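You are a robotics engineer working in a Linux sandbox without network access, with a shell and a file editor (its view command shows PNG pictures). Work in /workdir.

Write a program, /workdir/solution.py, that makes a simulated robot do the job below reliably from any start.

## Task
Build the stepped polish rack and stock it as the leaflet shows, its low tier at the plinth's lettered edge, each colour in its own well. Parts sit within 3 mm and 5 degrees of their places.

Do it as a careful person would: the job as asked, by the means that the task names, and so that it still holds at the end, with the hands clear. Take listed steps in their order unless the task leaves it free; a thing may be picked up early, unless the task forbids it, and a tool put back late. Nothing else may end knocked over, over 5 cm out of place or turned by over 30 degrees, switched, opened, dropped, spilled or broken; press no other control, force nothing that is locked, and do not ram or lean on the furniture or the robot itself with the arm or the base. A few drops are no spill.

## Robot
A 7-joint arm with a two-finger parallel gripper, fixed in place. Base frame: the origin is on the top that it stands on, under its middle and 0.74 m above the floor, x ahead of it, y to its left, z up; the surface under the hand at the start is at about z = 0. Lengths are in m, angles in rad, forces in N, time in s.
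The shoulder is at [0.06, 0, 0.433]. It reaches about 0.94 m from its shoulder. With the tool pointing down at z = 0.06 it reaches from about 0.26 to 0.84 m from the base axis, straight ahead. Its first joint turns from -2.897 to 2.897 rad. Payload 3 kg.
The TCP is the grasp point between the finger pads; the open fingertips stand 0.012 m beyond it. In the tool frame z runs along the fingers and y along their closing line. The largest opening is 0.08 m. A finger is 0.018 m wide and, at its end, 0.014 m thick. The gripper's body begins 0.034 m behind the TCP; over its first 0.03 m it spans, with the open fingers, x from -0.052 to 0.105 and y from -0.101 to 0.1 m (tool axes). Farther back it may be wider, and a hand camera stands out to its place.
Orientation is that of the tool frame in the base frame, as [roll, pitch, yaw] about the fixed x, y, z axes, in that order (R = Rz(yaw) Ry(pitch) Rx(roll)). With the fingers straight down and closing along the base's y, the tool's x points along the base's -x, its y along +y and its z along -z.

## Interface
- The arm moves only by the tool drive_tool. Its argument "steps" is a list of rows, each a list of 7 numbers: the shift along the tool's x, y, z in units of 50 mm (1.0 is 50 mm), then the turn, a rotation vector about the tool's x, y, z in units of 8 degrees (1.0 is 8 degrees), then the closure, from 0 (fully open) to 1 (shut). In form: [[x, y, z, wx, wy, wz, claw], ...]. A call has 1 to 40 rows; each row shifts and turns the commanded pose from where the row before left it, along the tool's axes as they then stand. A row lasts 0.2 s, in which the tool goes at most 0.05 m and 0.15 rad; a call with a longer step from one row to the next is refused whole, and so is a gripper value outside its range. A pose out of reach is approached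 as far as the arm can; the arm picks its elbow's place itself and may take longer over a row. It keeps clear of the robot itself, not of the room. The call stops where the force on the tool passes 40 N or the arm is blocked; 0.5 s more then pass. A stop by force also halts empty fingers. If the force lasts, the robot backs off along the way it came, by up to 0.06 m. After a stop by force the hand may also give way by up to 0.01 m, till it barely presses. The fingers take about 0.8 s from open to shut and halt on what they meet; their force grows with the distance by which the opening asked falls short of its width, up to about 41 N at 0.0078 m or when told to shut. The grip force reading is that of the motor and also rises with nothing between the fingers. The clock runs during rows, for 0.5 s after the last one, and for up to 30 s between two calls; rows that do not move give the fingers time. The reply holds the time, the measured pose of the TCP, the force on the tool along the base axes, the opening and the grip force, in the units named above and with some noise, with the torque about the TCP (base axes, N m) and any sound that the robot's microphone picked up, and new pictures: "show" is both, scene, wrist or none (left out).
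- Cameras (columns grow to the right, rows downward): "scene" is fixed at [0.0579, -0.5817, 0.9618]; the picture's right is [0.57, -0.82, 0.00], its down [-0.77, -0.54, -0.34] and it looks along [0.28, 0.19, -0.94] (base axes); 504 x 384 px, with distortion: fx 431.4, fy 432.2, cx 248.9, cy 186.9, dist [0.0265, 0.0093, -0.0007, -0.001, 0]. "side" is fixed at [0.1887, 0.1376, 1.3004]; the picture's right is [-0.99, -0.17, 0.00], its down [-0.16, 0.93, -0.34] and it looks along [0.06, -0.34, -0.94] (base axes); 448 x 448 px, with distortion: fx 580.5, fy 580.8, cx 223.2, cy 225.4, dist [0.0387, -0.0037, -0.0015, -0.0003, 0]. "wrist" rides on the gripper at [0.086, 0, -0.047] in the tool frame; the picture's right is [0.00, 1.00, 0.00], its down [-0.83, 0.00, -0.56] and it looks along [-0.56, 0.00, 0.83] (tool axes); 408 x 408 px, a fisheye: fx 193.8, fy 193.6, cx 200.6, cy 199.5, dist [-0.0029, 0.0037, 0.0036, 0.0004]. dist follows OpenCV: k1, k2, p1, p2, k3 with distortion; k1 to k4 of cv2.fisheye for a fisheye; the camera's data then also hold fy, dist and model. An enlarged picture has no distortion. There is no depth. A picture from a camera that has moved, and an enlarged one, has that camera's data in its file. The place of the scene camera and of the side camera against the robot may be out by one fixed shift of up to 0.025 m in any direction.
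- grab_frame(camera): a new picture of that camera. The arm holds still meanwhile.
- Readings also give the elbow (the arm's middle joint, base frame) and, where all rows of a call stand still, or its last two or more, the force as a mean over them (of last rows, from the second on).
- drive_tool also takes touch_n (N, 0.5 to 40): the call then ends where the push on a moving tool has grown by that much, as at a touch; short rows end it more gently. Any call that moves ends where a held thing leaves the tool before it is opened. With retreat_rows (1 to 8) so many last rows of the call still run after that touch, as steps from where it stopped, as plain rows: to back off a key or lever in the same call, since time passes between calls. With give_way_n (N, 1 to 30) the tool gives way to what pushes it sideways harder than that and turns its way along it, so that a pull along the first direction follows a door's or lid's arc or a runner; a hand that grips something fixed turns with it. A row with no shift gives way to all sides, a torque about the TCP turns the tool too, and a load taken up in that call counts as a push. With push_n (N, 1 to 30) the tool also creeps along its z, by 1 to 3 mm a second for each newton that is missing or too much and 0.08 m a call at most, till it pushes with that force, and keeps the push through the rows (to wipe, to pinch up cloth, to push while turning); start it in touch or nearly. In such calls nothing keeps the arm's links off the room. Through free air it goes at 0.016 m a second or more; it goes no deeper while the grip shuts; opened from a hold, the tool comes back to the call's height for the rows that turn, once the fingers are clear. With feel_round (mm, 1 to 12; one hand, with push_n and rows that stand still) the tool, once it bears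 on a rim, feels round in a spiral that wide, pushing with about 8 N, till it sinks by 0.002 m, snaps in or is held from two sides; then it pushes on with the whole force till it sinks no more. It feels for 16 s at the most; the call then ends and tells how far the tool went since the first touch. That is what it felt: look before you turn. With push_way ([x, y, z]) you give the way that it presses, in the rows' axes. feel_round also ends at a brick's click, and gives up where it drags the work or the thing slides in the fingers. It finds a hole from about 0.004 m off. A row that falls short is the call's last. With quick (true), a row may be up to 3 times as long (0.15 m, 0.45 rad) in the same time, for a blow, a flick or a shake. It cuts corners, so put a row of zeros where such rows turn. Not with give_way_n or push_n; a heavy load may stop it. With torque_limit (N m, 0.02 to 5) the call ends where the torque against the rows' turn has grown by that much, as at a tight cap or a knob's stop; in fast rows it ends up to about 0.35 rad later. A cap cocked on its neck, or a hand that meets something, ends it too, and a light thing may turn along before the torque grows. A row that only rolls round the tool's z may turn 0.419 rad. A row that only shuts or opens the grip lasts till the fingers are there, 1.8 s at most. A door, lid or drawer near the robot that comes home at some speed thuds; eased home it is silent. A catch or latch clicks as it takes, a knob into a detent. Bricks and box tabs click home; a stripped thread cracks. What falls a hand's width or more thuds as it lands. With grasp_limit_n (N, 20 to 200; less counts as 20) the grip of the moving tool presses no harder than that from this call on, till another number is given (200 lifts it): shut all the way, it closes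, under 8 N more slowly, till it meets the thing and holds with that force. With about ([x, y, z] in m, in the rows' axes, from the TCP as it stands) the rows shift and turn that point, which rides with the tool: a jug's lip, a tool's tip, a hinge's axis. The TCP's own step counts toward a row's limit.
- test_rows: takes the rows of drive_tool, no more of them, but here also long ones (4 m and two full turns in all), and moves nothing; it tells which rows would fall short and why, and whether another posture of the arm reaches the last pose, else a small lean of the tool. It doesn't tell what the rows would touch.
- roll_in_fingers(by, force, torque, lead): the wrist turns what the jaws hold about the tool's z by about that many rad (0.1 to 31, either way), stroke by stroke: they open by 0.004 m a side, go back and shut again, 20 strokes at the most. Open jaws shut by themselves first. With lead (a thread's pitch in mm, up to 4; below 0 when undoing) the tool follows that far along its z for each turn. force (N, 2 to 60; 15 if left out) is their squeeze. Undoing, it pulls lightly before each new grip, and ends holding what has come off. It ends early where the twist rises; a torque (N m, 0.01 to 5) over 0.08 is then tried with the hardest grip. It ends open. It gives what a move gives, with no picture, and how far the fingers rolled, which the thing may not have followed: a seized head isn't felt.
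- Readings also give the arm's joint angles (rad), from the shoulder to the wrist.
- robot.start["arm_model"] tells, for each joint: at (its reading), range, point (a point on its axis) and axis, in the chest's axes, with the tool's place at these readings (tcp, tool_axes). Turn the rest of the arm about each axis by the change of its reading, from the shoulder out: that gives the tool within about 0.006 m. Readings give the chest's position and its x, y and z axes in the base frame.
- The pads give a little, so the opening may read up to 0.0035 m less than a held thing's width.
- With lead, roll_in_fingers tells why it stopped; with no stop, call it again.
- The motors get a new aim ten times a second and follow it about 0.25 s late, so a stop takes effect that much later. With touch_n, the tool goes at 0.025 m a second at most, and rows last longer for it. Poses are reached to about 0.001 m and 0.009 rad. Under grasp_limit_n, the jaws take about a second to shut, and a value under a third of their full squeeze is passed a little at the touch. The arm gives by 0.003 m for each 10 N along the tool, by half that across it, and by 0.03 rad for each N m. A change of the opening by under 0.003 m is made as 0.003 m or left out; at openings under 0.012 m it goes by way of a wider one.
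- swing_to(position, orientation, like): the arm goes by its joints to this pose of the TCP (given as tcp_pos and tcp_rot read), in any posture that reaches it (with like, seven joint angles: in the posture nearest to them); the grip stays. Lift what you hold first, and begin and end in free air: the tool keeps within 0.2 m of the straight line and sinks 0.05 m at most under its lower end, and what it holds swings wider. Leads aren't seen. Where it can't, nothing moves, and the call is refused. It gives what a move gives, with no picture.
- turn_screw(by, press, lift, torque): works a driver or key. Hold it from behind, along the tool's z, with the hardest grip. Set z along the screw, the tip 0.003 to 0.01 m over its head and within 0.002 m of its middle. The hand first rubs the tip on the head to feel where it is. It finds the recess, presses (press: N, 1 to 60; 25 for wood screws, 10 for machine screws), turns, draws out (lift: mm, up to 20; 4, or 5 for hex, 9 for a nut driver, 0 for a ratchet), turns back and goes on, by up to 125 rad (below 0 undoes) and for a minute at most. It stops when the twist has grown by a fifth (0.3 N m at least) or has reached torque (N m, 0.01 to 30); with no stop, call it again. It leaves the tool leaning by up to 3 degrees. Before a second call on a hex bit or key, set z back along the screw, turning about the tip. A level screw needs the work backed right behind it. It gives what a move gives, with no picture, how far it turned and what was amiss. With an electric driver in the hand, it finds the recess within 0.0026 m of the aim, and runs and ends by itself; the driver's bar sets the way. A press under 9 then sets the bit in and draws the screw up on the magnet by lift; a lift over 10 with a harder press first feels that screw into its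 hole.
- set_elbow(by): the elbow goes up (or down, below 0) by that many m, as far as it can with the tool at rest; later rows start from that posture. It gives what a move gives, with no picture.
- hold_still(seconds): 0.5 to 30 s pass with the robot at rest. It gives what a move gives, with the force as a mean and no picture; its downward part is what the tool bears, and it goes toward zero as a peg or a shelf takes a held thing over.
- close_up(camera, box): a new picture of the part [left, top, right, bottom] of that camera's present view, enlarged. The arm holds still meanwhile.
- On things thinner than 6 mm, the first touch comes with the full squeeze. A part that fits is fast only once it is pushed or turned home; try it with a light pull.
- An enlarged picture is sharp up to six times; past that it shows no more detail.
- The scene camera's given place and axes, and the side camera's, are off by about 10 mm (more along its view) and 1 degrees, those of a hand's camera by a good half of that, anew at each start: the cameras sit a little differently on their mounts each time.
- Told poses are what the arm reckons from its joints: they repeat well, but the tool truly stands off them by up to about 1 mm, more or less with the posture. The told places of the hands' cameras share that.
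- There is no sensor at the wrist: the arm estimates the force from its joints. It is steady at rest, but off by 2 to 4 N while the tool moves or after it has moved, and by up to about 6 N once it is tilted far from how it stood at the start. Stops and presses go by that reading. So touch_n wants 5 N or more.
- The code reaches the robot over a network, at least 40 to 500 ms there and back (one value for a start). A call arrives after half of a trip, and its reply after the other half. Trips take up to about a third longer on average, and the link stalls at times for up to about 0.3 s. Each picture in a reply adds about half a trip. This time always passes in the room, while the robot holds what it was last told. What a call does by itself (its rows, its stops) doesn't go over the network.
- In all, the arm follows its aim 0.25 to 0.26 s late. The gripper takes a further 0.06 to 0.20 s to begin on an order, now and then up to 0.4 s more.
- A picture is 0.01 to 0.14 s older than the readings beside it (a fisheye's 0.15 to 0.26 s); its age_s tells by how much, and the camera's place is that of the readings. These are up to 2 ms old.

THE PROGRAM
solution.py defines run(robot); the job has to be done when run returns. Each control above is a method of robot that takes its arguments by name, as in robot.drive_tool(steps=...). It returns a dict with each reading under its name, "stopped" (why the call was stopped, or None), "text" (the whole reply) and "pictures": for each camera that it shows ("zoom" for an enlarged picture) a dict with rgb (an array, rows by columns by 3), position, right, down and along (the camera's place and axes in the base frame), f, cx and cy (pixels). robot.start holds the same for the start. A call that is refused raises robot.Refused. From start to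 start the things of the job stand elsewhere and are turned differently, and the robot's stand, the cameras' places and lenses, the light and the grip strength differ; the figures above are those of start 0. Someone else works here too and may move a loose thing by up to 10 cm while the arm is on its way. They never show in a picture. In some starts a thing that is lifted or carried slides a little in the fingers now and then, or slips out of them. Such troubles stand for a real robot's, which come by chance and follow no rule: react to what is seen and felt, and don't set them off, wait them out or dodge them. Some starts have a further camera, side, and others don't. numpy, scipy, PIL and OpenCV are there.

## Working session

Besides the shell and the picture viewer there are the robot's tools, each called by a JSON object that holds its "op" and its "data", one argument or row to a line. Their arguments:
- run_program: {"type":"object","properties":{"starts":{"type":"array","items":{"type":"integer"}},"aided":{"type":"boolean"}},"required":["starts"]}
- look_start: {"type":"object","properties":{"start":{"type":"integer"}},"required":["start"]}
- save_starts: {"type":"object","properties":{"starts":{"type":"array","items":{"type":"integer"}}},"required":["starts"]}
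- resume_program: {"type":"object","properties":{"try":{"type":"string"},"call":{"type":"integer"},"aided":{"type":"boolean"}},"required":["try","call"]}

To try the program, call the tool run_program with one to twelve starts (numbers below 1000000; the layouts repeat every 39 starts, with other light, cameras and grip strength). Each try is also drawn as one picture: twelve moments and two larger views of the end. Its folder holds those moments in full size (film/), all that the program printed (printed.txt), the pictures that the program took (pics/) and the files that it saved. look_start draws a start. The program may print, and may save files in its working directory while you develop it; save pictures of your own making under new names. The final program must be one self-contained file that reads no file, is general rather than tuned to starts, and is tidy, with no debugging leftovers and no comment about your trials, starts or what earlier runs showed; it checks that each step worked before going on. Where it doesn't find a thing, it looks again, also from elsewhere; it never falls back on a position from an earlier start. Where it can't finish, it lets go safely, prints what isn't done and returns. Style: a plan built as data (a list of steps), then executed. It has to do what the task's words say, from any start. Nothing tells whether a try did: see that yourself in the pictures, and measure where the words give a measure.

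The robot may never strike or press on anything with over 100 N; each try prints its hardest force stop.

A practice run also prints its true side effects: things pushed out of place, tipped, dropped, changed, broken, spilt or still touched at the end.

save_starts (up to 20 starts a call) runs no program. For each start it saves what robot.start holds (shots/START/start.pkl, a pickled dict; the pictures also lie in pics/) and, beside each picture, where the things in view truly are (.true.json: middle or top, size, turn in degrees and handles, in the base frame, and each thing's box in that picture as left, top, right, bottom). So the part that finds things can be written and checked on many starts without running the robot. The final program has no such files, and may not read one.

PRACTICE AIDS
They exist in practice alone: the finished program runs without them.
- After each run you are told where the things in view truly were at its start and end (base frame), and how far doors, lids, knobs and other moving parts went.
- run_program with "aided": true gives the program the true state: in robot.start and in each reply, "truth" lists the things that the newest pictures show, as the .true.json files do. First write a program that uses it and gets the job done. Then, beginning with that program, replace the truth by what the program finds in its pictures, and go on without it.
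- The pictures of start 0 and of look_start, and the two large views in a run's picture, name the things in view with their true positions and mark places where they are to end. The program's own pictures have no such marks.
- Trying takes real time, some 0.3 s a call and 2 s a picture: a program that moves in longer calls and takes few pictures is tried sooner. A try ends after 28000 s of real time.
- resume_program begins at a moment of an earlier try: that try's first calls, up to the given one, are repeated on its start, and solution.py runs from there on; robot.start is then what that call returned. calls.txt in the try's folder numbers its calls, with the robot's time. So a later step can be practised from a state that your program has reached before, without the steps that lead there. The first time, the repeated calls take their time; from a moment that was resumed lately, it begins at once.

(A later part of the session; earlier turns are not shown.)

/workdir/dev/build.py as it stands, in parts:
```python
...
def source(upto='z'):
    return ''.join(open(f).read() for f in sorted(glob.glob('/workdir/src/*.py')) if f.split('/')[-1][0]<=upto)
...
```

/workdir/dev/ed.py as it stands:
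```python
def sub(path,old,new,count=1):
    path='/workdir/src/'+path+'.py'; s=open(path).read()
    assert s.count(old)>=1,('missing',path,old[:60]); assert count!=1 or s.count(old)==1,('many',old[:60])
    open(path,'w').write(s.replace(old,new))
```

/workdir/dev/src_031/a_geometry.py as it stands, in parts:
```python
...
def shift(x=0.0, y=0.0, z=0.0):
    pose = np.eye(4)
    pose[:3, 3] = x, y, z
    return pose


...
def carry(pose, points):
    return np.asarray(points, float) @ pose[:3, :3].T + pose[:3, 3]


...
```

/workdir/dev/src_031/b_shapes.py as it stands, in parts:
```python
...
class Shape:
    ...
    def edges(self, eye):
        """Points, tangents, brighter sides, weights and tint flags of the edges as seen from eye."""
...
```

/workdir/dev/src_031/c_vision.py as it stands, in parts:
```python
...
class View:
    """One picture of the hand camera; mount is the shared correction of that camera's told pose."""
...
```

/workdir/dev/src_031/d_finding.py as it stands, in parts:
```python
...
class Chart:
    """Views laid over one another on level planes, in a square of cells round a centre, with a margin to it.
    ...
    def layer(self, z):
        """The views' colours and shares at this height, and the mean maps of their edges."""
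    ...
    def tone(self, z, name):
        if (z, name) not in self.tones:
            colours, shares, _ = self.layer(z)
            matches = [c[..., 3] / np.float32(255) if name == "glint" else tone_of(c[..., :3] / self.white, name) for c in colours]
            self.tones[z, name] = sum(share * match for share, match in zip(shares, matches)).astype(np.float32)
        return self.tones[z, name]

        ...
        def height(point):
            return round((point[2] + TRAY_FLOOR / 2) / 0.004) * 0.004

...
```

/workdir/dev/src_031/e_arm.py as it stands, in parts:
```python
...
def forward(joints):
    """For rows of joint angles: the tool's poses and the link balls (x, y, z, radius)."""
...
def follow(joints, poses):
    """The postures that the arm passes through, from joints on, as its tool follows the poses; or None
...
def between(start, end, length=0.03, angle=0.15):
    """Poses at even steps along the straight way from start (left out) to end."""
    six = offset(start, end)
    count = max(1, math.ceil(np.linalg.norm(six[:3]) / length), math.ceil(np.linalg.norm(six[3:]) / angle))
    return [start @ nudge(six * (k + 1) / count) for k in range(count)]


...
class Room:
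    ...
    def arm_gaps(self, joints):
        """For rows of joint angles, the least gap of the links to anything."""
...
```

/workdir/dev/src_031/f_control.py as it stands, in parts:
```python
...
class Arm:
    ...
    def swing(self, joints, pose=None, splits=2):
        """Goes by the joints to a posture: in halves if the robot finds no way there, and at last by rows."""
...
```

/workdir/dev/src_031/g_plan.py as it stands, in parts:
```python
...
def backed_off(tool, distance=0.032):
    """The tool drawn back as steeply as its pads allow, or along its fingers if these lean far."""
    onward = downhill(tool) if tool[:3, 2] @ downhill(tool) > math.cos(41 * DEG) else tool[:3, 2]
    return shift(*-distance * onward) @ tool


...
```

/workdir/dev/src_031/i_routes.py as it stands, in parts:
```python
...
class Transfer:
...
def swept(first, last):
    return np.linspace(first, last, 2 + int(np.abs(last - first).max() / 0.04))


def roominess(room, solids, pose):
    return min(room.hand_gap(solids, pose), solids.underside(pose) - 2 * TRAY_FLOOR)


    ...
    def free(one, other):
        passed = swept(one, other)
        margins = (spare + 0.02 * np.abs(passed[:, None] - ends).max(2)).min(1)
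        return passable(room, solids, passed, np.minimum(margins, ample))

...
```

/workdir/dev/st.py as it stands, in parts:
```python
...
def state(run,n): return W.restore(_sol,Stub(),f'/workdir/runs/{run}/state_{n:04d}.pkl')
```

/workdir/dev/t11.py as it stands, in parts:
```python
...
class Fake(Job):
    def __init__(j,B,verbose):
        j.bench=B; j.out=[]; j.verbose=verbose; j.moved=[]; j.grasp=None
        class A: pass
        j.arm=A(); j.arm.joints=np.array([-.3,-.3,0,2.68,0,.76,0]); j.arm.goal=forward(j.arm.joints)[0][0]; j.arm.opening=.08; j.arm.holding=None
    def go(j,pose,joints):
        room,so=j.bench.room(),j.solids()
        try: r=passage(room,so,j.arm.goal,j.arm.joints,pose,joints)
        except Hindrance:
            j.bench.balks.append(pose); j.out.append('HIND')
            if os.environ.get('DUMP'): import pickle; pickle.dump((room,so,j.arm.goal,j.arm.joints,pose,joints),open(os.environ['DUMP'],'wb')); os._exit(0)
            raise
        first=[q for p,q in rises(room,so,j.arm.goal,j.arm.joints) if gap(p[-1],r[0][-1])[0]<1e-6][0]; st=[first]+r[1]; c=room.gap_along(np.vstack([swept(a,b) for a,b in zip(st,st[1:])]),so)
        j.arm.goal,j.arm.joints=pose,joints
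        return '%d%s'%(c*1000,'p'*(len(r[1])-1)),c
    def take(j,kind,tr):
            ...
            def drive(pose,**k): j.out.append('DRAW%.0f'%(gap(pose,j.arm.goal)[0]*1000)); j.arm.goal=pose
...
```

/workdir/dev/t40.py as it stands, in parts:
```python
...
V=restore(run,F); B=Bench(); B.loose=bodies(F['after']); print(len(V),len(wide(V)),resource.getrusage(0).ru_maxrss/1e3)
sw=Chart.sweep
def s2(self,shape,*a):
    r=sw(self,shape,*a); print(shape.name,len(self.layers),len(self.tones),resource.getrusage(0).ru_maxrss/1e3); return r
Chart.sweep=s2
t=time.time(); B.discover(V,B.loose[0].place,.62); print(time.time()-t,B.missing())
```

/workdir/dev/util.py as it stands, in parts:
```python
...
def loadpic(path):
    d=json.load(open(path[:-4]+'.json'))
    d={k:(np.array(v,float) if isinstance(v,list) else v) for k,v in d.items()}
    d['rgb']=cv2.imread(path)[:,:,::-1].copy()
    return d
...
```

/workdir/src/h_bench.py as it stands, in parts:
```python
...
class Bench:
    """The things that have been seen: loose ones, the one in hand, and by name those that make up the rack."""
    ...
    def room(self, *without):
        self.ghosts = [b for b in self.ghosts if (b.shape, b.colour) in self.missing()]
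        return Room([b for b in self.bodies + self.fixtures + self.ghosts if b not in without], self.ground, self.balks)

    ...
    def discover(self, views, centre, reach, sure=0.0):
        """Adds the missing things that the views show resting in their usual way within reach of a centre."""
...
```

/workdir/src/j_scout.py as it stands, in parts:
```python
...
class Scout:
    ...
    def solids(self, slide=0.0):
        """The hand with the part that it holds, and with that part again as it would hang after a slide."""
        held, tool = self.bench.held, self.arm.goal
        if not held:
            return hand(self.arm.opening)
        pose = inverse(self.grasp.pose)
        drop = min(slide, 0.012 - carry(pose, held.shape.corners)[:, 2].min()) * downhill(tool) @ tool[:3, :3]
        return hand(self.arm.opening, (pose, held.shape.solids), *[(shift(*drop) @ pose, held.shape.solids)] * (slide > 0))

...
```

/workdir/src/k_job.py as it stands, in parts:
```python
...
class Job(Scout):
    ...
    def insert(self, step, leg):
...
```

```bash
cd /workdir/dev && python3 - <<'E'
from ed import sub
sub('i_routes','''def swept(first, last):
    return np.linspace(first, last, 2 + int(np.abs(last - first).max() / 0.04))
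''','''def swept(first, last):
    """Postures on the straight way between two, so dense that no part of the hand goes over a PACE from one to the next."""
    count = 1 + int(np.abs(last - first).max() / 0.1)
    points = forward(np.linspace(first, last, count + 1))[0] @ EXTREMES.T
    longest = np.linalg.norm(np.diff(points, axis=0), axis=1).max()
    return np.linspace(first, last, 1 + count * (1 + int(longest / PACE)))
''')
sub('i_routes','''    return ((room.arm_gaps(passed) > margins / 2).all()
            and all(roominess(room, solids, pose) > margin for pose, margin in zip(forward(passed)[0], margins)))
''','''    poses, k = forward(passed)[0], 0
    while k < len(poses):
        spare = roominess(room, solids, poses[k]) - margins[k]
        if spare < 0:
            return False
        k += 1 + int(spare / PACE)
    return (room.arm_gaps(passed[::4]) > margins[::4] / 2).all()
''')
sub('i_routes','''FOLDED = 2.96
''','''FOLDED = 2.96
PACE = 5 * MM
EXTREMES = np.array([[0, 0, 0.07, 1], [0, 0.1, -0.04, 1], [0, -0.1, -0.04, 1], [0.1, 0, 0.02, 1], [-0.1, 0, 0.02, 1]])
''')
sub('i_routes','follow(last, between(route[-1], higher, 0.02))','follow(last, between(route[-1], higher, 0.0125))')
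sub('j_scout','''        narrows = [k for k, pose in enumerate(poses) if k and roominess(room, sagging, pose) < 2 * MM]
        if narrows:
            say("   narrows", narrows, len(passed), len(poses))
            if narrows[0] > 1:
                self.arm.swing(passed[:narrows[0]][-1])
''','''        narrows = [k for k, pose in enumerate(poses) if k and roominess(room, sagging, pose) < 2 * MM]
        if narrows:
            say("   narrows", narrows[0], len(narrows), len(passed), len(poses))
            if narrows[0] > 2:
                self.arm.swing(passed[:narrows[0] - 1][-1])
''')
sub('k_job','''        """Takes the hand back if it met trouble close to something, and notes a part that it has lost."""
        try:
            if roominess(self.bench.room(), self.solids(), self.arm.goal) < 0.012:
                self.arm.drive(backed_off(self.arm.goal, 0.03), stride=0.01, touch_n=2 * TOUCH)
        except Trouble as trouble:
            print(trouble)
        if self.bench.held and self.arm.holding is None:
''','''        """Takes the hand back if it met trouble close to something, and notes a part that it has lost."""
        arm = self.arm
        try:
            if (arm.stopped or arm.holding is None) and roominess(self.bench.room(), self.solids(), arm.goal) < 0.012:
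                arm.drive(backed_off(arm.goal, 0.03), stride=0.01, touch_n=2 * TOUCH)
        except Trouble as trouble:
            print(trouble)
        if self.bench.held and arm.holding is None:
''')
E
sed -n 60,80p t11.py
python3 - <<'E'
s=open('/workdir/dev/t11.py').read()
s=s.replace("j.moved=[]; j.grasp=None","j.moved=[]; j.grasp=None; j.step=None")
s=s.replace("""        j.arm.goal,j.arm.joints=pose,joints
        return '%d%s'%(c*1000,'p'*(len(r[1])-1)),c""","""        sg=min(roominess(room,j.solids(LONGEST_SLIDE),p) for p in [*forward(np.vstack([swept(a,b) for a,b in zip(st,st[1:])]))[0],*r[2]]) if j.bench.held else 1
        j.arm.goal,j.arm.joints=pose,joints
        return '%d%s%s'%(c*1000,'p'*(len(r[1])-1),'N'*int(sg<.002)),min(c,sg+.008)""")
open('/workdir/dev/t11.py','w').write(s)
E
(OMP_NUM_THREADS=1 timeout 550 python3 t11.py $(seq 0 19) > /tmp/a.txt 2>&1 &  OMP_NUM_THREADS=1 timeout 550 python3 t11.py $(seq 20 38) > /tmp/b.txt 2>&1; wait); cat /tmp/a.txt /tmp/b.txt | cut -c1-420
```

```text
                except Hindrance: pass
                if step.name in B.built: break
            else: raise Trouble
        except Trouble:
            j.out.append(step.name+':FAIL'); p=B.held or parts[0]; B.held=None; p.pose=B.seat(step); B.loose=[b for b in B.loose if b is not p]; B.built[step.name]=p
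    print(s,'%.0fs'%(time.time()-t0),' '.join(j.out),flush=True)
if __name__=='__main__':
    for s in map(int,sys.argv[1:]): simulate(s,verbose=len(sys.argv)<3)
0 30s R:4.2+4.6+0.3/w67,15°/9,18/1p,1 rl[15,7.5]:7.0+0.3+1.4/w4,2°/9,0/27,27 rm[15,-3.0]:1.3+1.0+0.3/w4,2°/0,8/26,28 red:0.0+0.2+0.5/w15,0°/17,7/29,31N ora:0.0+0.3+0.9/w15,0°/27,5/26,36N yel:0.0+0.2+0.8/w15,0°/22,5/30,35N
1 39s DRAW16 rl[15,7.5]:7.0+0.5+2.4/w4,2°/9,0/32,18p rm[15,-3.0]:1.3+1.2+1.5/w4,2°/0,8/18p,31 ora:0.1+0.4+1.5/w15,10°/18,6/26,6pN pin:0.0+0.3+0.3/w15,0°/50,9/27,28N bla:0.0+0.2+0.1/w15,0°/23,9/27,26N
2 26s top:4.6+3.8+0.3/w47,25°/2,22/39,36 rl[15,7.5]:7.0+0.4+1.5/w4,2°/5,0/26,28 rm[15,-3.0]:1.3+1.2+0.4/w4,2°/0,8/27,26 rt[15,0.0]:1.9+1.2+0.3/w4,2°/1,11/27,30 pin:0.0+0.2+0.4/w15,0°/50,9/34,29N bla:0.0+0.2+0.2/w15,0°/30,9/26,27N
3 30s R:4.4+2.8+0.6/w67,20°/13,10/11,15 rl[15,7.5]:7.0+0.5+1.4/w4,2°/1,0/26,32 pin:0.0+0.3+0.2/w15,0°/14,9/28,29N bla:0.0+0.2+0.2/w15,0°/50,9/27,27N
4 36s R:4.1+1.9+0.7/w67,8°/14,27/8,7p rl[15,7.5]:7.0+0.3+1.4/w4,2°/9,0/34,27 rm[30,-3.0]:2.0+0.7+0.3/w4,2°/1,8/26,27 rt[45,-3.0]:6.2+0.8+0.6/w4,2°/-7,8/33,35 blu:0.0+0.3+1.3/w15,0°/23,6/31,26N pin:0.1+0.2+0.7/w15,10°/12,8/34,43N bla:0.2+0.3+1.2/w15,15°/50,7/28,39N
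5 28s top:4.1+2.8+0.4/w67,8°/14,23/4,4p rl[15,7.5]:7.0+0.3+1.5/w4,2°/5,0/37,30 rm[15,-3.0]:1.3+1.2+0.4/w4,2°/0,8/38,27 rt[15,0.0]:1.9+1.2+0.3/w4,2°/1,11/27,26 pin:0.0+0.2+0.2/w15,0°/25,9/31,27N bla:0.0+0.2+0.2/w15,0°/50,9/27,27N
6 55s low:4.0+0.3+1.5/w67,0°/28,14/28,30p DRAW40 rl[15,7.5]:7.0+0.3+3.0/w4,2°/8,0/26,20pp rm[0,0.0]:3.8+1.1+0.9/w4,12°/1,8/18pp,27N rt[15,0.0]:1.9+1.5+0.7/w4,2°/-1,11/20,21 ora:0.1+0.5+2.2/w15,10°/14,6/26,11ppN yel:0.1+0.5+1.9/w15,10°/12,5/18p,11ppN pur:0.0+0.2+0.2/w15,0°/23,9/33,27N
7 31s low:0.0+2.7+0.3/w47,0°/3,17/6p,27p R:4.4+3.2+0.8/w67,20°/23,10/26,26 rl[15,7.5]:7.0+0.4+1.4/w4,2°/9,0/26,26 rm[15,-3.0]:1.3+1.1+0.3/w4,2°/0,8/26,28 rt[15,0.0]:1.9+1.9+0.2/w4,2°/-2,11/29,30 red:0.0+0.2+0.7/w15,0°/19,7/28,32N ora:0.0+0.1+0.7/w15,0°/11,5/26,33N yel:0.0+0.2+0.7/w15,0°/14,5/26,38N
8 42s top:4.6+1.8+0.6/w47,25°/3,22/29,30 rl[15,7.5]:7.0+0.5+2.4/w4,2°/9,0/26,18p rt[15,-3.0]:1.3+1.0+0.4/w4,2°/0,8/29,26 red:0.1+0.3+1.5/w15,10°/18,12/26,12ppN ora:0.1+0.4+1.5/w15,10°/11,6/25,5ppN pin:0.0+0.3+0.3/w15,0°/50,9/27,28N
9 30s top:4.1+2.9+0.4/w67,8°/11,23/4,4 rl[15,7.5]:7.0+0.3+1.8/w4,2°/9,0/31,28 rm[15,-3.0]:1.3+1.2+0.4/w4,2°/0,8/40,30 rt[15,0.0]:1.9+1.1+0.3/w4,2°/0,11/26,27 pur:0.0+0.2+0.2/w15,0°/22,9/27,26N
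10 40s low:4.0+0.3+2.8/w67,0°/35,5/29,4p DRAW14 rl[15,7.5]:7.0+0.3+2.3/w4,2°/9,0/27,21pp rm[30,-3.0]:2.0+1.4+1.1/w4,2°/0,8/20ppp,26 rt[15,-3.0]:1.3+0.8+0.2/w4,2°/0,8/26,28 yel:0.2+0.2+1.6/w15,15°/15,5/26,39N
11 42s top:4.1+3.7+0.7/w67,8°/2,23/26,13p rl[15,7.5]:7.0+0.3+2.1/w4,2°/9,0/28,14pp rm[15,-3.0]:1.3+1.2+1.1/w4,2°/0,8/18p,26 rt[0,-3.0]:3.2+1.3+1.0/w4,2°/0,8/32,27 yel:0.2+0.4+2.4/w15,15°/16,5/29,6ppN pin:0.0+0.3+0.6/w15,0°/50,9/26,26N bla:0.2+0.3+0.3/w15,15°/30,8/27,27N
12 25s top:4.1+1.1+1.6/w67,8°/14,23/19,19p rl[15,7.5]:7.0+0.5+1.4/w4,2°/5,0/30,27 rm[15,-3.0]:1.3+1.2+0.3/w4,2°/0,8/39,26 rt[15,0.0]:1.9+1.1+0.2/w4,2°/1,11/27,27 pin:0.0+0.3+0.2/w15,0°/29,9/26,28N bla:0.0+0.2+0.2/w15,0°/50,9/29,28N
13 27s R:4.7+2.1+0.2/w67,25°/16,16/29,22 top:4.0+1.5+1.7/w67,0°/43,23/34,28p rl[15,7.5]:7.0+0.5+1.7/w4,2°/9,0/24,27 rt[30,-3.0]:2.0+1.0+0.2/w4,2°/0,8/35,31 pur:0.0+0.2+0.3/w15,0°/33,9/26,26N pin:0.0+0.2+0.2/w15,0°/13,9/29,28N bla:0.0+0.2+0.2/w15,0°/50,9/28,26N
14 38s top:4.1+1.6+0.5/w67,8°/13,23/18,18 rl[15,7.5]:7.0+0.3+1.5/w4,2°/9,0/32,28 rt[15,-3.0]:1.3+1.2+0.5/w4,2°/0,8/27,26 yel:0.2+0.4+1.6/w15,15°/16,5/27,6ppN bla:0.2+0.3+0.3/w15,15°/50,8/28,26N
20 37s R:4.7+0.7+0.2/w67,25°/16,16/27,31 top:4.1+1.5+0.5/w67,8°/11,23/29,28 rl[15,7.5]:7.0+0.5+1.4/w4,2°/5,0/30,28 rm[15,-3.0]:1.3+1.1+0.4/w4,2°/0,8/26,28 gre:1.0+0.5+1.4/w15,30°/10,6/28,28N pur:0.2+0.4+1.0/w15,15°/42,7/31,24N pin:0.2+0.3+0.3/w15,15°/16,9/32,27N bla:0.0+0.3+0.2/w15,0°/50,9/26,28N
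21 39s rig:0.2+2.2+4.3/w10,10°/50,1/28,26 rl[15,7.5]:7.0+0.3+1.3/w4,2°/10,0/28,34 rt[30,0.0]:5.4+0.8+3.2/w4,2°/-7,11/27,29 red:0.0+1.2+0.6/w15,0°/13,7/14,18pN tea:0.2+0.2+0.9/w15,15°/15,5/31,28N pin:0.2+0.3+1.1/w15,15°/16,7/26,28N bla:1.0+0.3+0.6/w15,30°/35,7/18,14N
22 29s R:5.0+2.9+0.3/w67,30°/7,7/29,22 top:4.1+1.2+0.6/w67,8°/40,23/21,26 rl[15,7.5]:7.0+0.5+1.4/w4,2°/5,0/38,28 pin:0.0+0.2+0.3/w15,0°/21,9/35,28N bla:0.0+0.3+0.3/w15,0°/50,9/33,28N
23 40s low:0.4+2.0+0.3/w47,0°/3,17/5,27 R:4.7+2.4+0.5/w67,25°/11,16/13,27 top:4.1+1.6+2.4/w67,8°/20,23/27,26 rl[15,7.5]:7.0+0.4+1.7/w4,2°/9,0/32,28 rt[30,-3.0]:2.0+1.2+1.0/w4,2°/0,8/26,26 blu:0.1+0.4+3.6/w15,10°/18,4/27,15N pin:0.2+0.2+0.3/w15,15°/17,8/34,30N bla:1.0+0.3+0.5/w15,30°/50,7/31,34N
24 49s low:4.0+0.3+1.4/w67,0°/28,14/28,26ppp DRAW40 rl[15,7.5]:7.0+0.3+2.4/w4,2°/9,0/27,26pp rm[29,-2.9]:3.2+1.0+0.6/w4,12°/5,7/26p,28N rt[15,-3.0]:1.3+1.0+0.5/w4,2°/0,8/16,16 ora:0.1+0.5+1.9/w15,10°/12,6/27,11ppN yel:0.1+0.5+1.8/w15,10°/18,5/14p,6ppN
25 30s top:4.1+1.2+2.6/w67,8°/14,23/19p,19pp rl[15,7.5]:7.0+0.5+1.4/w4,2°/5,0/27,30 rm[15,-3.0]:1.3+1.2+0.3/w4,2°/0,8/40,27
26 33s top:4.1+2.1+0.7/w67,8°/14,23/8,7p rl[15,7.5]:7.0+0.3+1.8/w4,2°/8,0/28,28 rm[15,-3.0]:1.3+1.3+0.4/w4,2°/0,8/32,27 pin:0.0+0.3+0.2/w15,0°/13,9/34,28N bla:0.0+0.2+0.2/w15,0°/50,9/26,29N
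27 41s rig:0.0+0.3+0.3/w10,0°/50,50/4p,29 DRAW17 R:4.7+1.0+0.2/w67,25°/16,16/32,50 top:4.0+1.7+1.3/w67,0°/37,23/28,34 rl[15,7.5]:7.0+0.3+2.5/w4,2°/5,0/28,18p ora:0.1+0.5+1.6/w15,10°/14,6/27,6pN pur:0.0+0.2+0.3/w15,0°/36,9/28,31N pin:0.0+0.2+0.3/w15,0°/29,9/26,27N bla:0.0+0.2+0.2/w15,0°/50,9/27,28N
28 39s rl[15,7.5]:7.0+0.3+2.2/w4,2°/9,0/30,18pp rm[15,-3.0]:1.3+1.2+0.9/w4,2°/0,8/18p,32N rt[15,0.0]:1.9+2.2+0.3/w4,2°/-2,11/25,28
29 38s R:4.7+0.9+0.2/w67,25°/16,16/30,32 top:4.1+1.8+1.7/w67,8°/30,23/32,31 rl[15,7.5]:7.0+0.3+1.5/w4,2°/5,0/30,28 rm[15,-3.0]:1.3+1.1+0.4/w4,2°/0,8/27,27 rt[29,-2.9]:3.2+0.9+1.2/w4,12°/6,7/25,25N tea:0.0+0.2+1.1/w15,0°/26,6/34,26N pin:0.2+0.2+0.4/w15,15°/50,7/32,26N bla:0.0+0.3+0.5/w15,0°/50,9/34,35N
30 38s top:3.2+2.8+1.9/w47,25°/1,20/23,27 rl[15,7.5]:7.0+0.4+1.5/w4,2°/8,0/26,28 rt[15,7.5]:7.0+2.1+3.0/w4,2°/-3,18/30,19 ora:0.1+0.5+0.6/w15,10°/14,6/29,26N tea:0.1+0.2+0.7/w15,10°/18,6/26,29N pin:1.0+0.2+0.5/w15,30°/31,7/22,22N
31 28s R:4.4+4.1+0.5/w67,20°/17,10/19,18 rl[15,7.5]:7.0+0.3+1.4/w4,2°/5,0/26,28 rm[15,-3.0]:1.3+1.1+0.3/w4,2°/0,8/40,28 pin:0.0+0.3+0.2/w15,0°/31,9/28,29N bla:0.0+0.2+0.2/w15,0°/50,9/27,27N
32 29s R:5.0+3.0+0.3/w67,30°/7,7/27,27 top:4.1+1.1+1.4/w67,8°/40,23/27,31p rl[15,7.5]:7.0+0.4+1.4/w4,2°/5,0/29,26 rm[15,-3.0]:1.3+1.1+0.3/w4,2°/0,8/42,28 rt[15,0.0]:1.9+1.1+0.2/w4,2°/1,11/27,27 pin:0.0+0.3+0.3/w15,0°/14,9/27,28N bla:0.0+0.2+0.2/w15,0°/50,9/27,27N
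33 40s R:4.7+3.1+1.0/w67,25°/16,16/11p,1pp top:4.1+1.2+1.1/w67,8°/40,23/27,33p rl[15,7.5]:7.0+0.4+1.4/w4,2°/5,0/30,27 rm[15,-3.0]:1.3+1.1+0.3/w4,2°/0,8/39,26 rt[15,0.0]:1.9+1.1+0.2/w4,2°/1,11/27,27 pin:0.0+0.2+0.2/w15,0°/34,9/28,27N bla:0.0+0.2+0.2/w15,0°/50,9/29,28N
34 31s R:5.0+2.5+0.3/w67,30°/7,7/31,23 top:4.1+1.1+1.6/w67,8°/40,23/23,30p rl[15,7.5]:7.0+0.5+1.4/w4,2°/1,0/33,29 rm[15,-3.0]:1.3+1.1+0.3/w4,2°/0,8/42,26 rt[15,0.0]:1.9+1.1+0.2/w4,2°/1,11/27,28 pin:0.0+0.2+0.2/w15,0°/25,9/33,28N bla:0.0+0.2+0.2/w15,0°/50,9/30,28N
```

```bash
cd /workdir/dev && python3 - <<'E'
from ed import sub
sub('j_scout','*[(shift(*drop) @ pose, held.shape.solids)] * (slide > 0))','*[(shift(*drop) @ pose, held.shape.screens)] * (slide > 0))')
E
cat ../src/d_finding.py; grep -h ^real ../runs/03*/log.txt; free -m
```

```text
# ---------------------------------------------------------------- finding things

# Tones by hue and its leeway (degrees), range of saturation, and range of log brightness against a tier's white.
TONES = {"red": (31, 11, (0.5, 9), (-9, 9)), "orange": (55, 8, (0.58, 9), (-9, 9)), "yellow": (83, 9, (0.46, 9), (-9, 9)),
         "green": (157, 22, (0.25, 9), (-9, 9)), "teal": (-154, 18, (0.28, 9), (-9, 9)), "blue": (-108, 15, (0.47, 9), (-9, 9)),
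         "purple": (-59, 18, (0.28, 9), (-9, 9)), "pink": (3, 18, (0.17, 0.5), (-0.85, 9)), "black": (0, 999, (-9, 0.25), (-9, -1.2)),
         "wood": (68, 14, (0.22, 9), (-9, 9)), "brass": (75, 14, (0.2, 9), (-0.9, 9)), "white": (0, 999, (-9, 0.17), (-0.6, 9))}
CELL = 2.5 * MM
THIRDS = np.full((1, 3), 1 / 3)


def tone_of(rgb, name):
    """How well colours, with white at one, match a tone: from 0 to 1."""
    def within(value, limits, softness):
        return np.clip(0.5 + np.minimum(value - limits[0], limits[1] - value) / softness, 0, 1)

    hue, leeway, saturation, brightness = TONES[name]
    red, green, blue = np.moveaxis(np.log(rgb + 0.03), -1, 0)
    a, b = (red - green) / math.sqrt(2), (red + green - 2 * blue) / math.sqrt(6)
    return (within(wrap(np.arctan2(b, a) - hue * DEG) / DEG, (-leeway, leeway), 8) * within(np.hypot(a, b), saturation, 0.14)
            * within((red + green + blue) / 3, brightness, 0.35))


def glint(view):
    """Where a whole picture shows something narrow that is yellower than its surroundings, as brass is even on wood."""
    red, green, blue = np.moveaxis(np.log(cv2.GaussianBlur(view.image, (0, 0), 1.0) + 14), -1, 0)
    yellow = cv2.morphologyEx(green - blue - 0.3 * (red - green), cv2.MORPH_TOPHAT, cv2.getStructuringElement(cv2.MORPH_ELLIPSE, (13, 13)))
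    return cv2.dilate(np.clip(yellow / 0.2 - 0.3, 0, 1) * view.open, np.ones((3, 3)))


class Chart:
    """Views laid over one another on level planes, in a square of cells round a centre, with a margin to it.
    A place may be hidden by known bodies in some of the views without loss."""

    def __init__(self, views, centre, reach, white, margin=0.14, known=()):
        self.views, self.white = views, np.float32(white)
        self.count, self.margin = int(2 * reach / CELL), int(margin / CELL)
        self.corner = np.asarray(centre[:2]) - reach
        self.layers, self.tones = {}, {}
        self.masks, self.pictures = [], [np.dstack([view.rgb, np.uint8(255 * glint(view))]) for view in views]
        for view in views:
            pixels = np.stack(np.meshgrid(*(np.arange(0.5, side, 2) for side in view.size)), -1)
            far = carry(view.pose, 2 * view.rays(pixels.reshape(-1, 2)))
            shown = view.framed(pixels) & (view.clear(far) == 1).reshape(pixels.shape[:2])
            maps = [ndimage.binary_erosion(shown, iterations=2, border_value=1), 2 * view.clear(far, known).reshape(shown.shape)]
            self.masks.append(np.dstack([cv2.resize(np.float32(part), tuple(view.size)) for part in maps] + [view.open]))

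    def layer(self, z):
        """The views' colours and shares at this height, and the mean maps of their edges."""
        if z not in self.layers:
            steps = np.arange(-self.margin, self.count + self.margin) * CELL
            points = np.stack(np.meshgrid(self.corner[0] + steps, self.corner[1] + steps, [z], indexing="ij"), -1)[:, :, 0]
            colours, shares, edges, whole = [], [], 0, 0
            for view, mask, picture in zip(self.views, self.masks, self.pictures):
                pixels = view.pixels(points).astype(np.float32)
                sight = view.pose[:3, 3] - points
                sharpness = np.clip(view.focal[0] * CELL * sight[..., 2] / dot(sight, sight), 0, 1.5).astype(np.float32)
                shown, depth, fresh = cv2.split(cv2.remap(mask, pixels, None, cv2.INTER_LINEAR))
                whole = whole + shown * sharpness ** 2
                shares.append(shown * sharpness ** 2 * (dot(sight, sight) < (depth + 0.006) ** 2))
                smooth = cv2.GaussianBlur(picture, (0, 0), max(0.3, 0.3 * view.focal[0] * CELL / max(sight[0, 0, 2], 0.05)))
                colours.append(cv2.remap(smooth, pixels, None, cv2.INTER_LINEAR))
                gx, gy = np.gradient(cv2.GaussianBlur(np.log(colours[-1][..., :3] / self.white + 0.1), (0, 0), 0.6), axis=(0, 1))
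                lx, ly, xx, yy, xy = (cv2.transform(part, THIRDS) for part in (gx, gy, gx * gx, gy * gy, gx * gy))
                size, energy = np.sqrt(lx * lx + ly * ly + 0.1 ** 2), xx + yy + 0.05 ** 2
                edges = edges + shares[-1] * fresh * np.array([lx / size, ly / size, (xx - yy) / energy, 2 * xy / energy])
            total = np.maximum(sum(shares), 0.6 * whole) + 0.1
            self.layers[z] = colours, [(share / total).astype(np.float16) for share in shares], edges / total
        return self.layers[z]

    def tone(self, z, name):
        if (z, name) not in self.tones:
            colours, shares, _ = self.layer(z)
            matches = [c[..., 3] / np.float32(255) if name == "glint" else tone_of(c[..., :3] / self.white, name) for c in colours]
            self.tones[z, name] = sum(share * match for share, match in zip(shares, matches)).astype(np.float32)
        return self.tones[z, name]

    def sweep(self, shape, rest, colour, count):
        """The count likeliest poses of a shape that rests in this way, with their scores."""
        def height(point):
            return round((point[2] + TRAY_FLOOR / 2) / 0.004) * 0.004

        above = carry(inverse(rest), EZ * 10)
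        points, tangents, bright, weight, _ = shape.edges(above)
        steepest = 0.1 if np.abs(rest[2, :3]).max() > 0.999 else 0.85
        keep = np.flatnonzero((np.abs(tangents @ rest[2, :3]) < steepest) & (weight > 0) & (clear_share(points, above, shape.screens, 0.5 * MM) == 1))
        keep = keep[::max(1, len(keep) // 50)]
        worth = (0.3 if shape is BOTTLE else 0.6 if shape.patches else 1.0) * weight[keep] / weight[keep].sum()
        points, spin_flat = carry(rest, points[keep]), rest[0, :3] + 1j * rest[1, :3]
        terms = []
        for point, along, lit, w in zip(points, tangents[keep] @ spin_flat, bright[keep] @ spin_flat, worth):
            maps, across = self.layer(height(point))[2], 1j * along / abs(along)
            pair, phase, power = (maps[:2], across * np.sign((lit / across).real), 1) if lit else (maps[2:], across ** 2, 2)
            terms += [(point, pair[0], w * phase, power), (point, pair[1], -1j * w * phase, power)]
        for point, tone, w in shape.patches:
            point = carry(rest, point)
            terms.append((point, self.tone(height(np.maximum(point, 0)), colour if tone == "polish" else tone), w, 0))
        points, charts, phases, powers = zip(*terms)
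        spots, phases, powers = np.array(points) @ (1, 1j, 0) / CELL, np.array(phases), np.array(powers)
        radius = np.linalg.norm(carry(rest, shape.corners)[:, :2], axis=1).max()
        yaws = [0.0] if radius < 0.02 else np.linspace(0, 2 * math.pi, int(2 * math.pi * radius / 0.006), endpoint=False)
        best, best_yaw = np.zeros((2, self.count, self.count), np.float32)
        for yaw in yaws:
            spun = np.round(spots * np.exp(1j * yaw)) + self.margin * (1 + 1j)
            cells = np.clip([spun.real, spun.imag], 0, 2 * self.margin).astype(int).T.tolist()
            score = np.zeros_like(best)
            for (i, j), chart, w in zip(cells, charts, (phases * np.exp(1j * yaw * powers)).real.tolist()):
                cv2.scaleAdd(chart[i:i + self.count, j:j + self.count], w, score, score)
            best_yaw[score > best] = yaw
            best = np.maximum(best, score)
        peaks = np.argwhere((best == cv2.dilate(best, np.ones((13, 13)))) & (best > 0.1))
        peaks = sorted(map(tuple, peaks), key=lambda peak: -best[peak])[:count]
        return [(level(*(self.corner + np.array(peak) * CELL), 0, best_yaw[peak]) @ rest, float(best[peak])) for peak in peaks]


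def upright(body, shifts, turns):
    """Lets a body move about the upright axes through its middle."""
    return Freedom([body], shift(*body.place), spread(shifts, turns))


def overlap(body, others):
    """Whether so much of a body lies within others that it cannot be a thing of its own."""
    points = carry(body.pose, body.shape.samples[::3, :3])
    balls = np.c_[points, np.zeros(len(points))][:, None]
    fellows = [b for b in others if b.shape is body.shape]
    return any(np.mean(Solids([(b.pose, b.shape.solids) for b in group]).gap_to_balls(balls) < near) > share
               for group, near, share in ((others, 3 * MM, 0.5), (fellows, MM, 0.3)))


def colour_share(bottle, views, scene, white):
    """How much of what shows of a bottle's belly has its colour."""
    points = carry(bottle.pose, np.vstack([circle(0.0105, z, 12) for z in (0.012, 0.026)]))
    screens = [b for b in scene if b is not bottle] + [Body(Shape("cap", BOTTLE.screens[1::2]), bottle.pose)]
    shown = np.vstack([view.colours(view.pixels(points))[view.sees(points, screens)] for view in views])
    return tone_of(shown / white, bottle.colour).sum() / (len(shown) + 1)
real 1127 s, cpu 137, rss 680 MB, clock 713, calls 526
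real 1359 s, cpu 180, rss 741 MB, clock 882, calls 559
real 1155 s, cpu 135, rss 681 MB, clock 690, calls 527
real 1401 s, cpu 174, rss 742 MB, clock 970, calls 532
real 1123 s, cpu 134, rss 686 MB, clock 671, calls 508
real 1302 s, cpu 139, rss 692 MB, clock 908, calls 539
real 1458 s, cpu 151, rss 645 MB, clock 766, calls 515
real 2410 s, cpu 422, rss 704 MB, clock 1346, calls 830
real 1361 s, cpu 160, rss 651 MB, clock 731, calls 546
real 1812 s, cpu 170, rss 646 MB, clock 1086, calls 588
real 1410 s, cpu 174, rss 719 MB, clock 811, calls 517
real 1369 s, cpu 158, rss 651 MB, clock 795, calls 510
real 218 s, cpu 34, rss 204 MB, clock 824, calls 108
               total        used        free      shared  buff/cache   available
Mem:            3984         346        3585          13         286        3638
Swap:              0           0           0
```

```bash
cd /workdir/dev && cat > t81.py <<'E'
from t11 import *
import st,resource
job=st.state('031_start101',20); B=Bench(); B.white=job.bench.white
V=[View(loadpic(f),.08,job.arm.mount) for f in sorted(glob.glob('/workdir/runs/031_start101/pics/0[0-3]?_wrist.png'))[1:7]]
t=time.time(); B.discover(V,job.bench.built['plinth'].place,.62); print(len(V),time.time()-t,resource.getrusage(0).ru_maxrss/1e3,[(b.shape.name,b.colour) for b in B.loose])
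E
OMP_NUM_THREADS=1 python3 t81.py; python3 - <<'E'
from ed import sub
sub('d_finding','''        self.layers, self.tones = {}, {}
''','''        self.layers, self.tones, self.edge_maps = {}, {}, {}
''')
s=open('/workdir/src/d_finding.py').read()
a=s.index('        if z not in self.layers:\n'); b=s.index('    def tone(self')
body=s[a:b].split('\n')[1:]
body=[l[4:] if l.startswith('            ') else l for l in body if l!='        return self.layers[z]']
body='\n'.join(body).replace('self.layers[z] = colours,','return colours,')
s=s[:a]+body+'''    def edges(self, z):
        if z not in self.edge_maps:
            self.edge_maps[z] = (self.layers.get(z) or self.layer(z))[2]
        return self.edge_maps[z]

'''+s[b:]
s=s.replace('colours, shares, _ = self.layer(z)\n','colours, shares, _ = self.layers[z] = self.layers.get(z) or self.layer(z)\n')
s=s.replace('maps, across = self.layer(height(point))[2],','maps, across = self.edges(height(point)),')
p='''        for point, tone, w in shape.patches:
            point = carry(rest, point)
            terms.append((point, self.tone(height(np.maximum(point, 0)), colour if tone == "polish" else tone), w, 0))
'''
s=s.replace(p,'').replace('        terms = []\n','        terms = []\n'+p)
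open('/workdir/src/d_finding.py','w').write(s)
E
OMP_NUM_THREADS=1 python3 t81.py; sed -n '/def layer/,/def sweep/p' ../src/d_finding.py
```

```text
    def layer(self, z):
        """The views' colours and shares at this height, and the mean maps of their edges."""
        steps = np.arange(-self.margin, self.count + self.margin) * CELL
        points = np.stack(np.meshgrid(self.corner[0] + steps, self.corner[1] + steps, [z], indexing="ij"), -1)[:, :, 0]
        colours, shares, edges, whole = [], [], 0, 0
        for view, mask, picture in zip(self.views, self.masks, self.pictures):
            pixels = view.pixels(points).astype(np.float32)
            sight = view.pose[:3, 3] - points
            sharpness = np.clip(view.focal[0] * CELL * sight[..., 2] / dot(sight, sight), 0, 1.5).astype(np.float32)
            shown, depth, fresh = cv2.split(cv2.remap(mask, pixels, None, cv2.INTER_LINEAR))
            whole = whole + shown * sharpness ** 2
            shares.append(shown * sharpness ** 2 * (dot(sight, sight) < (depth + 0.006) ** 2))
            smooth = cv2.GaussianBlur(picture, (0, 0), max(0.3, 0.3 * view.focal[0] * CELL / max(sight[0, 0, 2], 0.05)))
            colours.append(cv2.remap(smooth, pixels, None, cv2.INTER_LINEAR))
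            gx, gy = np.gradient(cv2.GaussianBlur(np.log(colours[-1][..., :3] / self.white + 0.1), (0, 0), 0.6), axis=(0, 1))
            lx, ly, xx, yy, xy = (cv2.transform(part, THIRDS) for part in (gx, gy, gx * gx, gy * gy, gx * gy))
            size, energy = np.sqrt(lx * lx + ly * ly + 0.1 ** 2), xx + yy + 0.05 ** 2
            edges = edges + shares[-1] * fresh * np.array([lx / size, ly / size, (xx - yy) / energy, 2 * xy / energy])
        total = np.maximum(sum(shares), 0.6 * whole) + 0.1
        return colours, [(share / total).astype(np.float16) for share in shares], edges / total

    def edges(self, z):
        if z not in self.edge_maps:
            self.edge_maps[z] = (self.layers.get(z) or self.layer(z))[2]
        return self.edge_maps[z]

    def tone(self, z, name):
        if (z, name) not in self.tones:
            colours, shares, _ = self.layers[z] = self.layers.get(z) or self.layer(z)
            matches = [c[..., 3] / np.float32(255) if name == "glint" else tone_of(c[..., :3] / self.white, name) for c in colours]
            self.tones[z, name] = sum(share * match for share, match in zip(shares, matches)).astype(np.float32)
        return self.tones[z, name]

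    def sweep(self, shape, rest, colour, count):Traceback (most recent call last):
  File "/workdir/dev/t81.py", line 3, in <module>
    job=st.state('031_start101',20); B=Bench(); B.white=job.bench.white
  File "/workdir/dev/st.py", line 6, in state
    def state(run,n): return W.restore(_sol,Stub(),f'/workdir/runs/{run}/state_{n:04d}.pkl')
                             ~~~~~~~~~^^^^^^^^^^^^^^^^^^^^^^^^^^^^^^^^^^^^^^^^^^^^^^^^^^^^^^
  File "/workdir/dev/wrap.py", line 114, in restore
    d=pickle.load(open(path,'rb')); SH={s.name:s for s in (S.PLINTH,S.SIDE,S.TIER,S.RAIL,S.BOTTLE,S.LEAFLET,S.SIDE.holder,S.RAIL.holder)}; SH['holder']=S.SIDE.holder; SH['unseen']=S.UNSEEN.shape
                  ~~~~^^^^^^^^^^^
FileNotFoundError: [Errno 2] No such file or directory: '/workdir/runs/031_start101/state_0020.pkl'
Traceback (most recent call last):
  File "/workdir/dev/t81.py", line 3, in <module>
    job=st.state('031_start101',20); B=Bench(); B.white=job.bench.white
  File "/workdir/dev/st.py", line 6, in state
    def state(run,n): return W.restore(_sol,Stub(),f'/workdir/runs/{run}/state_{n:04d}.pkl')
                             ~~~~~~~~~^^^^^^^^^^^^^^^^^^^^^^^^^^^^^^^^^^^^^^^^^^^^^^^^^^^^^^
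  File "/workdir/dev/wrap.py", line 114, in restore
    d=pickle.load(open(path,'rb')); SH={s.name:s for s in (S.PLINTH,S.SIDE,S.TIER,S.RAIL,S.BOTTLE,S.LEAFLET,S.SIDE.holder,S.RAIL.holder)}; SH['holder']=S.SIDE.holder; SH['unseen']=S.UNSEEN.shape
                  ~~~~^^^^^^^^^^^
FileNotFoundError: [Errno 2] No such file or directory: '/workdir/runs/031_start101/state_0020.pkl'
```

```bash
cd /workdir/dev && sed -i "s/'031_start101',20/'031_start101',47/" t81.py; OMP_NUM_THREADS=1 python3 t81.py; cp ../src/d_finding.py /tmp/d_new.py; cp src_031/d_finding.py ../src/; OMP_NUM_THREADS=1 python3 t81.py; cp /tmp/d_new.py ../src/d_finding.py; (OMP_NUM_THREADS=1 timeout 400 python3 t11.py $(seq 15 19) > /tmp/a.txt 2>&1 &  OMP_NUM_THREADS=1 timeout 400 python3 t11.py $(seq 35 38) > /tmp/b.txt 2>&1; wait); cat /tmp/a.txt /tmp/b.txt | cut -c1-420
```

```text
6 55.53674292564392 729.724 [('plinth', ''), ('leaflet', ''), ('tier', ''), ('tier', ''), ('tier', ''), ('side', ''), ('side', ''), ('rail', ''), ('rail', ''), ('rail', ''), ('bottle', 'red'), ('bottle', 'orange'), ('bottle', 'yellow'), ('bottle', 'green'), ('bottle', 'teal'), ('bottle', 'blue'), ('bottle', 'purple'), ('bottle', 'pink'), ('bottle', 'black')]
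6 49.72490572929382 719.032 [('plinth', ''), ('leaflet', ''), ('tier', ''), ('tier', ''), ('tier', ''), ('side', ''), ('side', ''), ('rail', ''), ('rail', ''), ('rail', ''), ('bottle', 'red'), ('bottle', 'orange'), ('bottle', 'yellow'), ('bottle', 'green'), ('bottle', 'teal'), ('bottle', 'blue'), ('bottle', 'purple'), ('bottle', 'pink'), ('bottle', 'black')]
15 31s R:5.0+2.5+0.3/w67,30°/7,7/27,22 top:4.1+1.1+0.4/w67,8°/40,23/22,27 rl[15,7.5]:7.0+0.3+1.5/w4,2°/9,0/28,27 rm[15,-3.0]:1.3+1.0+0.5/w4,2°/0,8/28,26
16 30s top:4.1+1.2+2.3/w67,8°/11,23/22p,22pp rl[15,7.5]:7.0+0.8+1.4/w4,2°/5,0/26,30 rt[15,0.0]:1.9+0.8+0.2/w4,2°/1,11/31,27
17 46s R:4.4+3.0+0.4/w67,20°/5,10/18,1N rl[15,7.5]:7.0+0.4+1.5/w4,2°/9,0/29,27 rm[15,-3.0]:1.3+1.0+0.5/w4,2°/0,8/28,26 rt[45,-3.0]:2.2+0.3+2.8/w4,0°/9,8/31,28
18 25s top:4.1+4.9+0.5/w67,8°/2,23/4,4p rl[15,7.5]:7.0+0.4+1.5/w4,2°/5,0/40,26 rm[15,-3.0]:1.3+1.2+0.4/w4,2°/0,8/27,26
19 26s top:4.1+2.9+1.1/w67,8°/14,23/4p,4p rl[15,7.5]:7.0+0.4+1.7/w4,2°/9,0/27,26
Traceback (most recent call last):
  File "/workdir/dev/t11.py", line 68, in <module>
    for s in map(int,sys.argv[1:]): simulate(s,verbose=len(sys.argv)<3)
                                    ~~~~~~~~^^^^^^^^^^^^^^^^^^^^^^^^^^^
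  File "/workdir/dev/t11.py", line 60, in simulate
    try: j.attempt(step)
         ~~~~~~~~~^^^^^^
  File "/tmp/_sol_32368.py", line 2354, in attempt
    self.take(kind, transfer)
    ~~~~~~~~~^^^^^^^^^^^^^^^^
  File "/workdir/dev/t11.py", line 37, in take
    j.arm.opening=tr.grasp.opening; j.c1=j.go(along(tr.take.way,tr.take.pose@tr.grasp.pose)[-1],tr.take.joints); j.tr=tr
                                         ~~~~^^^^^^^^^^^^^^^^^^^^^^^^^^^^^^^^^^^^^^^^^^^^^^^^^^^^^^^^^^^^^^^^^^
  File "/workdir/dev/t11.py", line 27, in go
    try: r=passage(room,so,j.arm.goal,j.arm.joints,pose,joints)
           ~~~~~~~^^^^^^^^^^^^^^^^^^^^^^^^^^^^^^^^^^^^^^^^^^^^^
  File "/tmp/_sol_32368.py", line 1811, in passage
    stops = detour(room, solids, first, last, ample)
  File "/tmp/_sol_32368.py", line 1795, in detour
    kept.append(next(k for k in range(len(stops) - 1, kept[-1], -1) if free(stops[kept[-1]], stops[k])))
                ~~~~^^^^^^^^^^^^^^^^^^^^^^^^^^^^^^^^^^^^^^^^^^^^^^^^^^^^^^^^^^^^^^^^^^^^^^^^^^^^^^^^^^^
StopIteration
```

```bash
cd /workdir/dev && python3 - <<'E'
from ed import sub
sub('i_routes','''                    kept.append(next(k for k in range(len(stops) - 1, kept[-1], -1) if free(stops[kept[-1]], stops[k])))
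''','''                    kept.append(next(k for k in range(len(stops) - 1, kept[-1], -1) if k == kept[-1] + 1 or free(stops[kept[-1]], stops[k])))
''')
E
cat >> t81.py <<'E'
E
python3 - <<'E'
s=open('/workdir/dev/t81.py').read()
s=s.replace("t=time.time();","""sw=Chart.sweep
def sweep(c,shape,*a):
    r=sw(c,shape,*a); print(shape.name,len(c.layers),len(c.edge_maps),len(c.tones),resource.getrusage(0).ru_maxrss//1000,next(iter(c.edge_maps.values())).dtype,next(iter(c.edge_maps.values())).shape); return r
Chart.sweep=sweep
t=time.time();""")
open('/workdir/dev/t81.py','w').write(s)
E
OMP_NUM_THREADS=1 python3 t81.py | cut -c1-100 | head -12 & OMP_NUM_THREADS=1 timeout 400 python3 t11.py $(seq 35 38) | cut -c1-400; wait
```

```text
plinth 0 1 0 294 float32 (4, 712, 712)
leaflet 3 2 3 348 float32 (4, 712, 712)
tier 3 3 3 384 float32 (4, 712, 712)
side 6 6 7 484 float32 (4, 712, 712)
rail 6 8 8 494 float32 (4, 712, 712)
bottle 9 8 12 563 float32 (4, 712, 712)
bottle 13 10 19 702 float32 (4, 712, 712)
bottle 13 10 21 702 float32 (4, 712, 712)
bottle 13 10 26 702 float32 (4, 712, 712)
bottle 13 10 28 702 float32 (4, 712, 712)
bottle 13 10 33 702 float32 (4, 712, 712)
bottle 13 10 35 702 float32 (4, 712, 712)
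35 42s low:0.4+1.6+2.3/w47,0°/3,17/35,8p DRAW31 mid:0.0+1.9+1.7/w47,0°/4,17/8,29 rl[15,7.5]:7.0+0.4+2.3/w4,2°/9,0/26,18pp rm[15,0.0]:2.9+1.7+0.8/w4,12°/4,8/5pp,5p rt[30,-3.0]:2.0+3.6+0.3/w4,2°/0,8/19,25
36 33s R:4.1+2.6+0.7/w67,8°/7,27/6,6p rl[15,7.5]:7.0+0.3+1.4/w4,2°/8,0/26,29 rm[15,-3.0]:1.3+1.1+0.2/w4,2°/0,8/26,27 rt[15,-3.0]:1.3+1.0+0.2/w4,2°/0,8/32,27
37 30s R:4.4+2.4+0.6/w67,20°/11,10/15,15 rl[15,7.5]:7.0+0.3+1.4/w4,2°/5,0/27,30 rm[15,-3.0]:1.3+1.1+0.3/w4,2°/0,8/41,26 rt[15,0.0]:1.9+1.1+0.2/w4,2°/1,11/27,27
38 27s R:4.4+1.9+0.3/w67,20°/14,10/10pp,10 rl[15,7.5]:7.0+0.3+1.5/w4,2°/5,0/26,26 rm[15,-3.0]:1.3+1.2+0.3/w4,2°/0,8/39,26 rt[15,0.0]:1.9+1.1+0.2/w4,2°/1,11/27,27
```

```bash
cd /workdir && cp dev/src_031/d_finding.py src/ && cp dev/devsol.py solution.py && cat solution.py && python3 -c "
import sys; sys.path.insert(0,'dev'); import build; compile(build.source(),'x','exec')"
```

```text
import sys; sys.path.insert(0,'/workdir/dev')
import wrap
def run(robot):
    S=wrap.load(); wrap.make(S)[0](robot)
```

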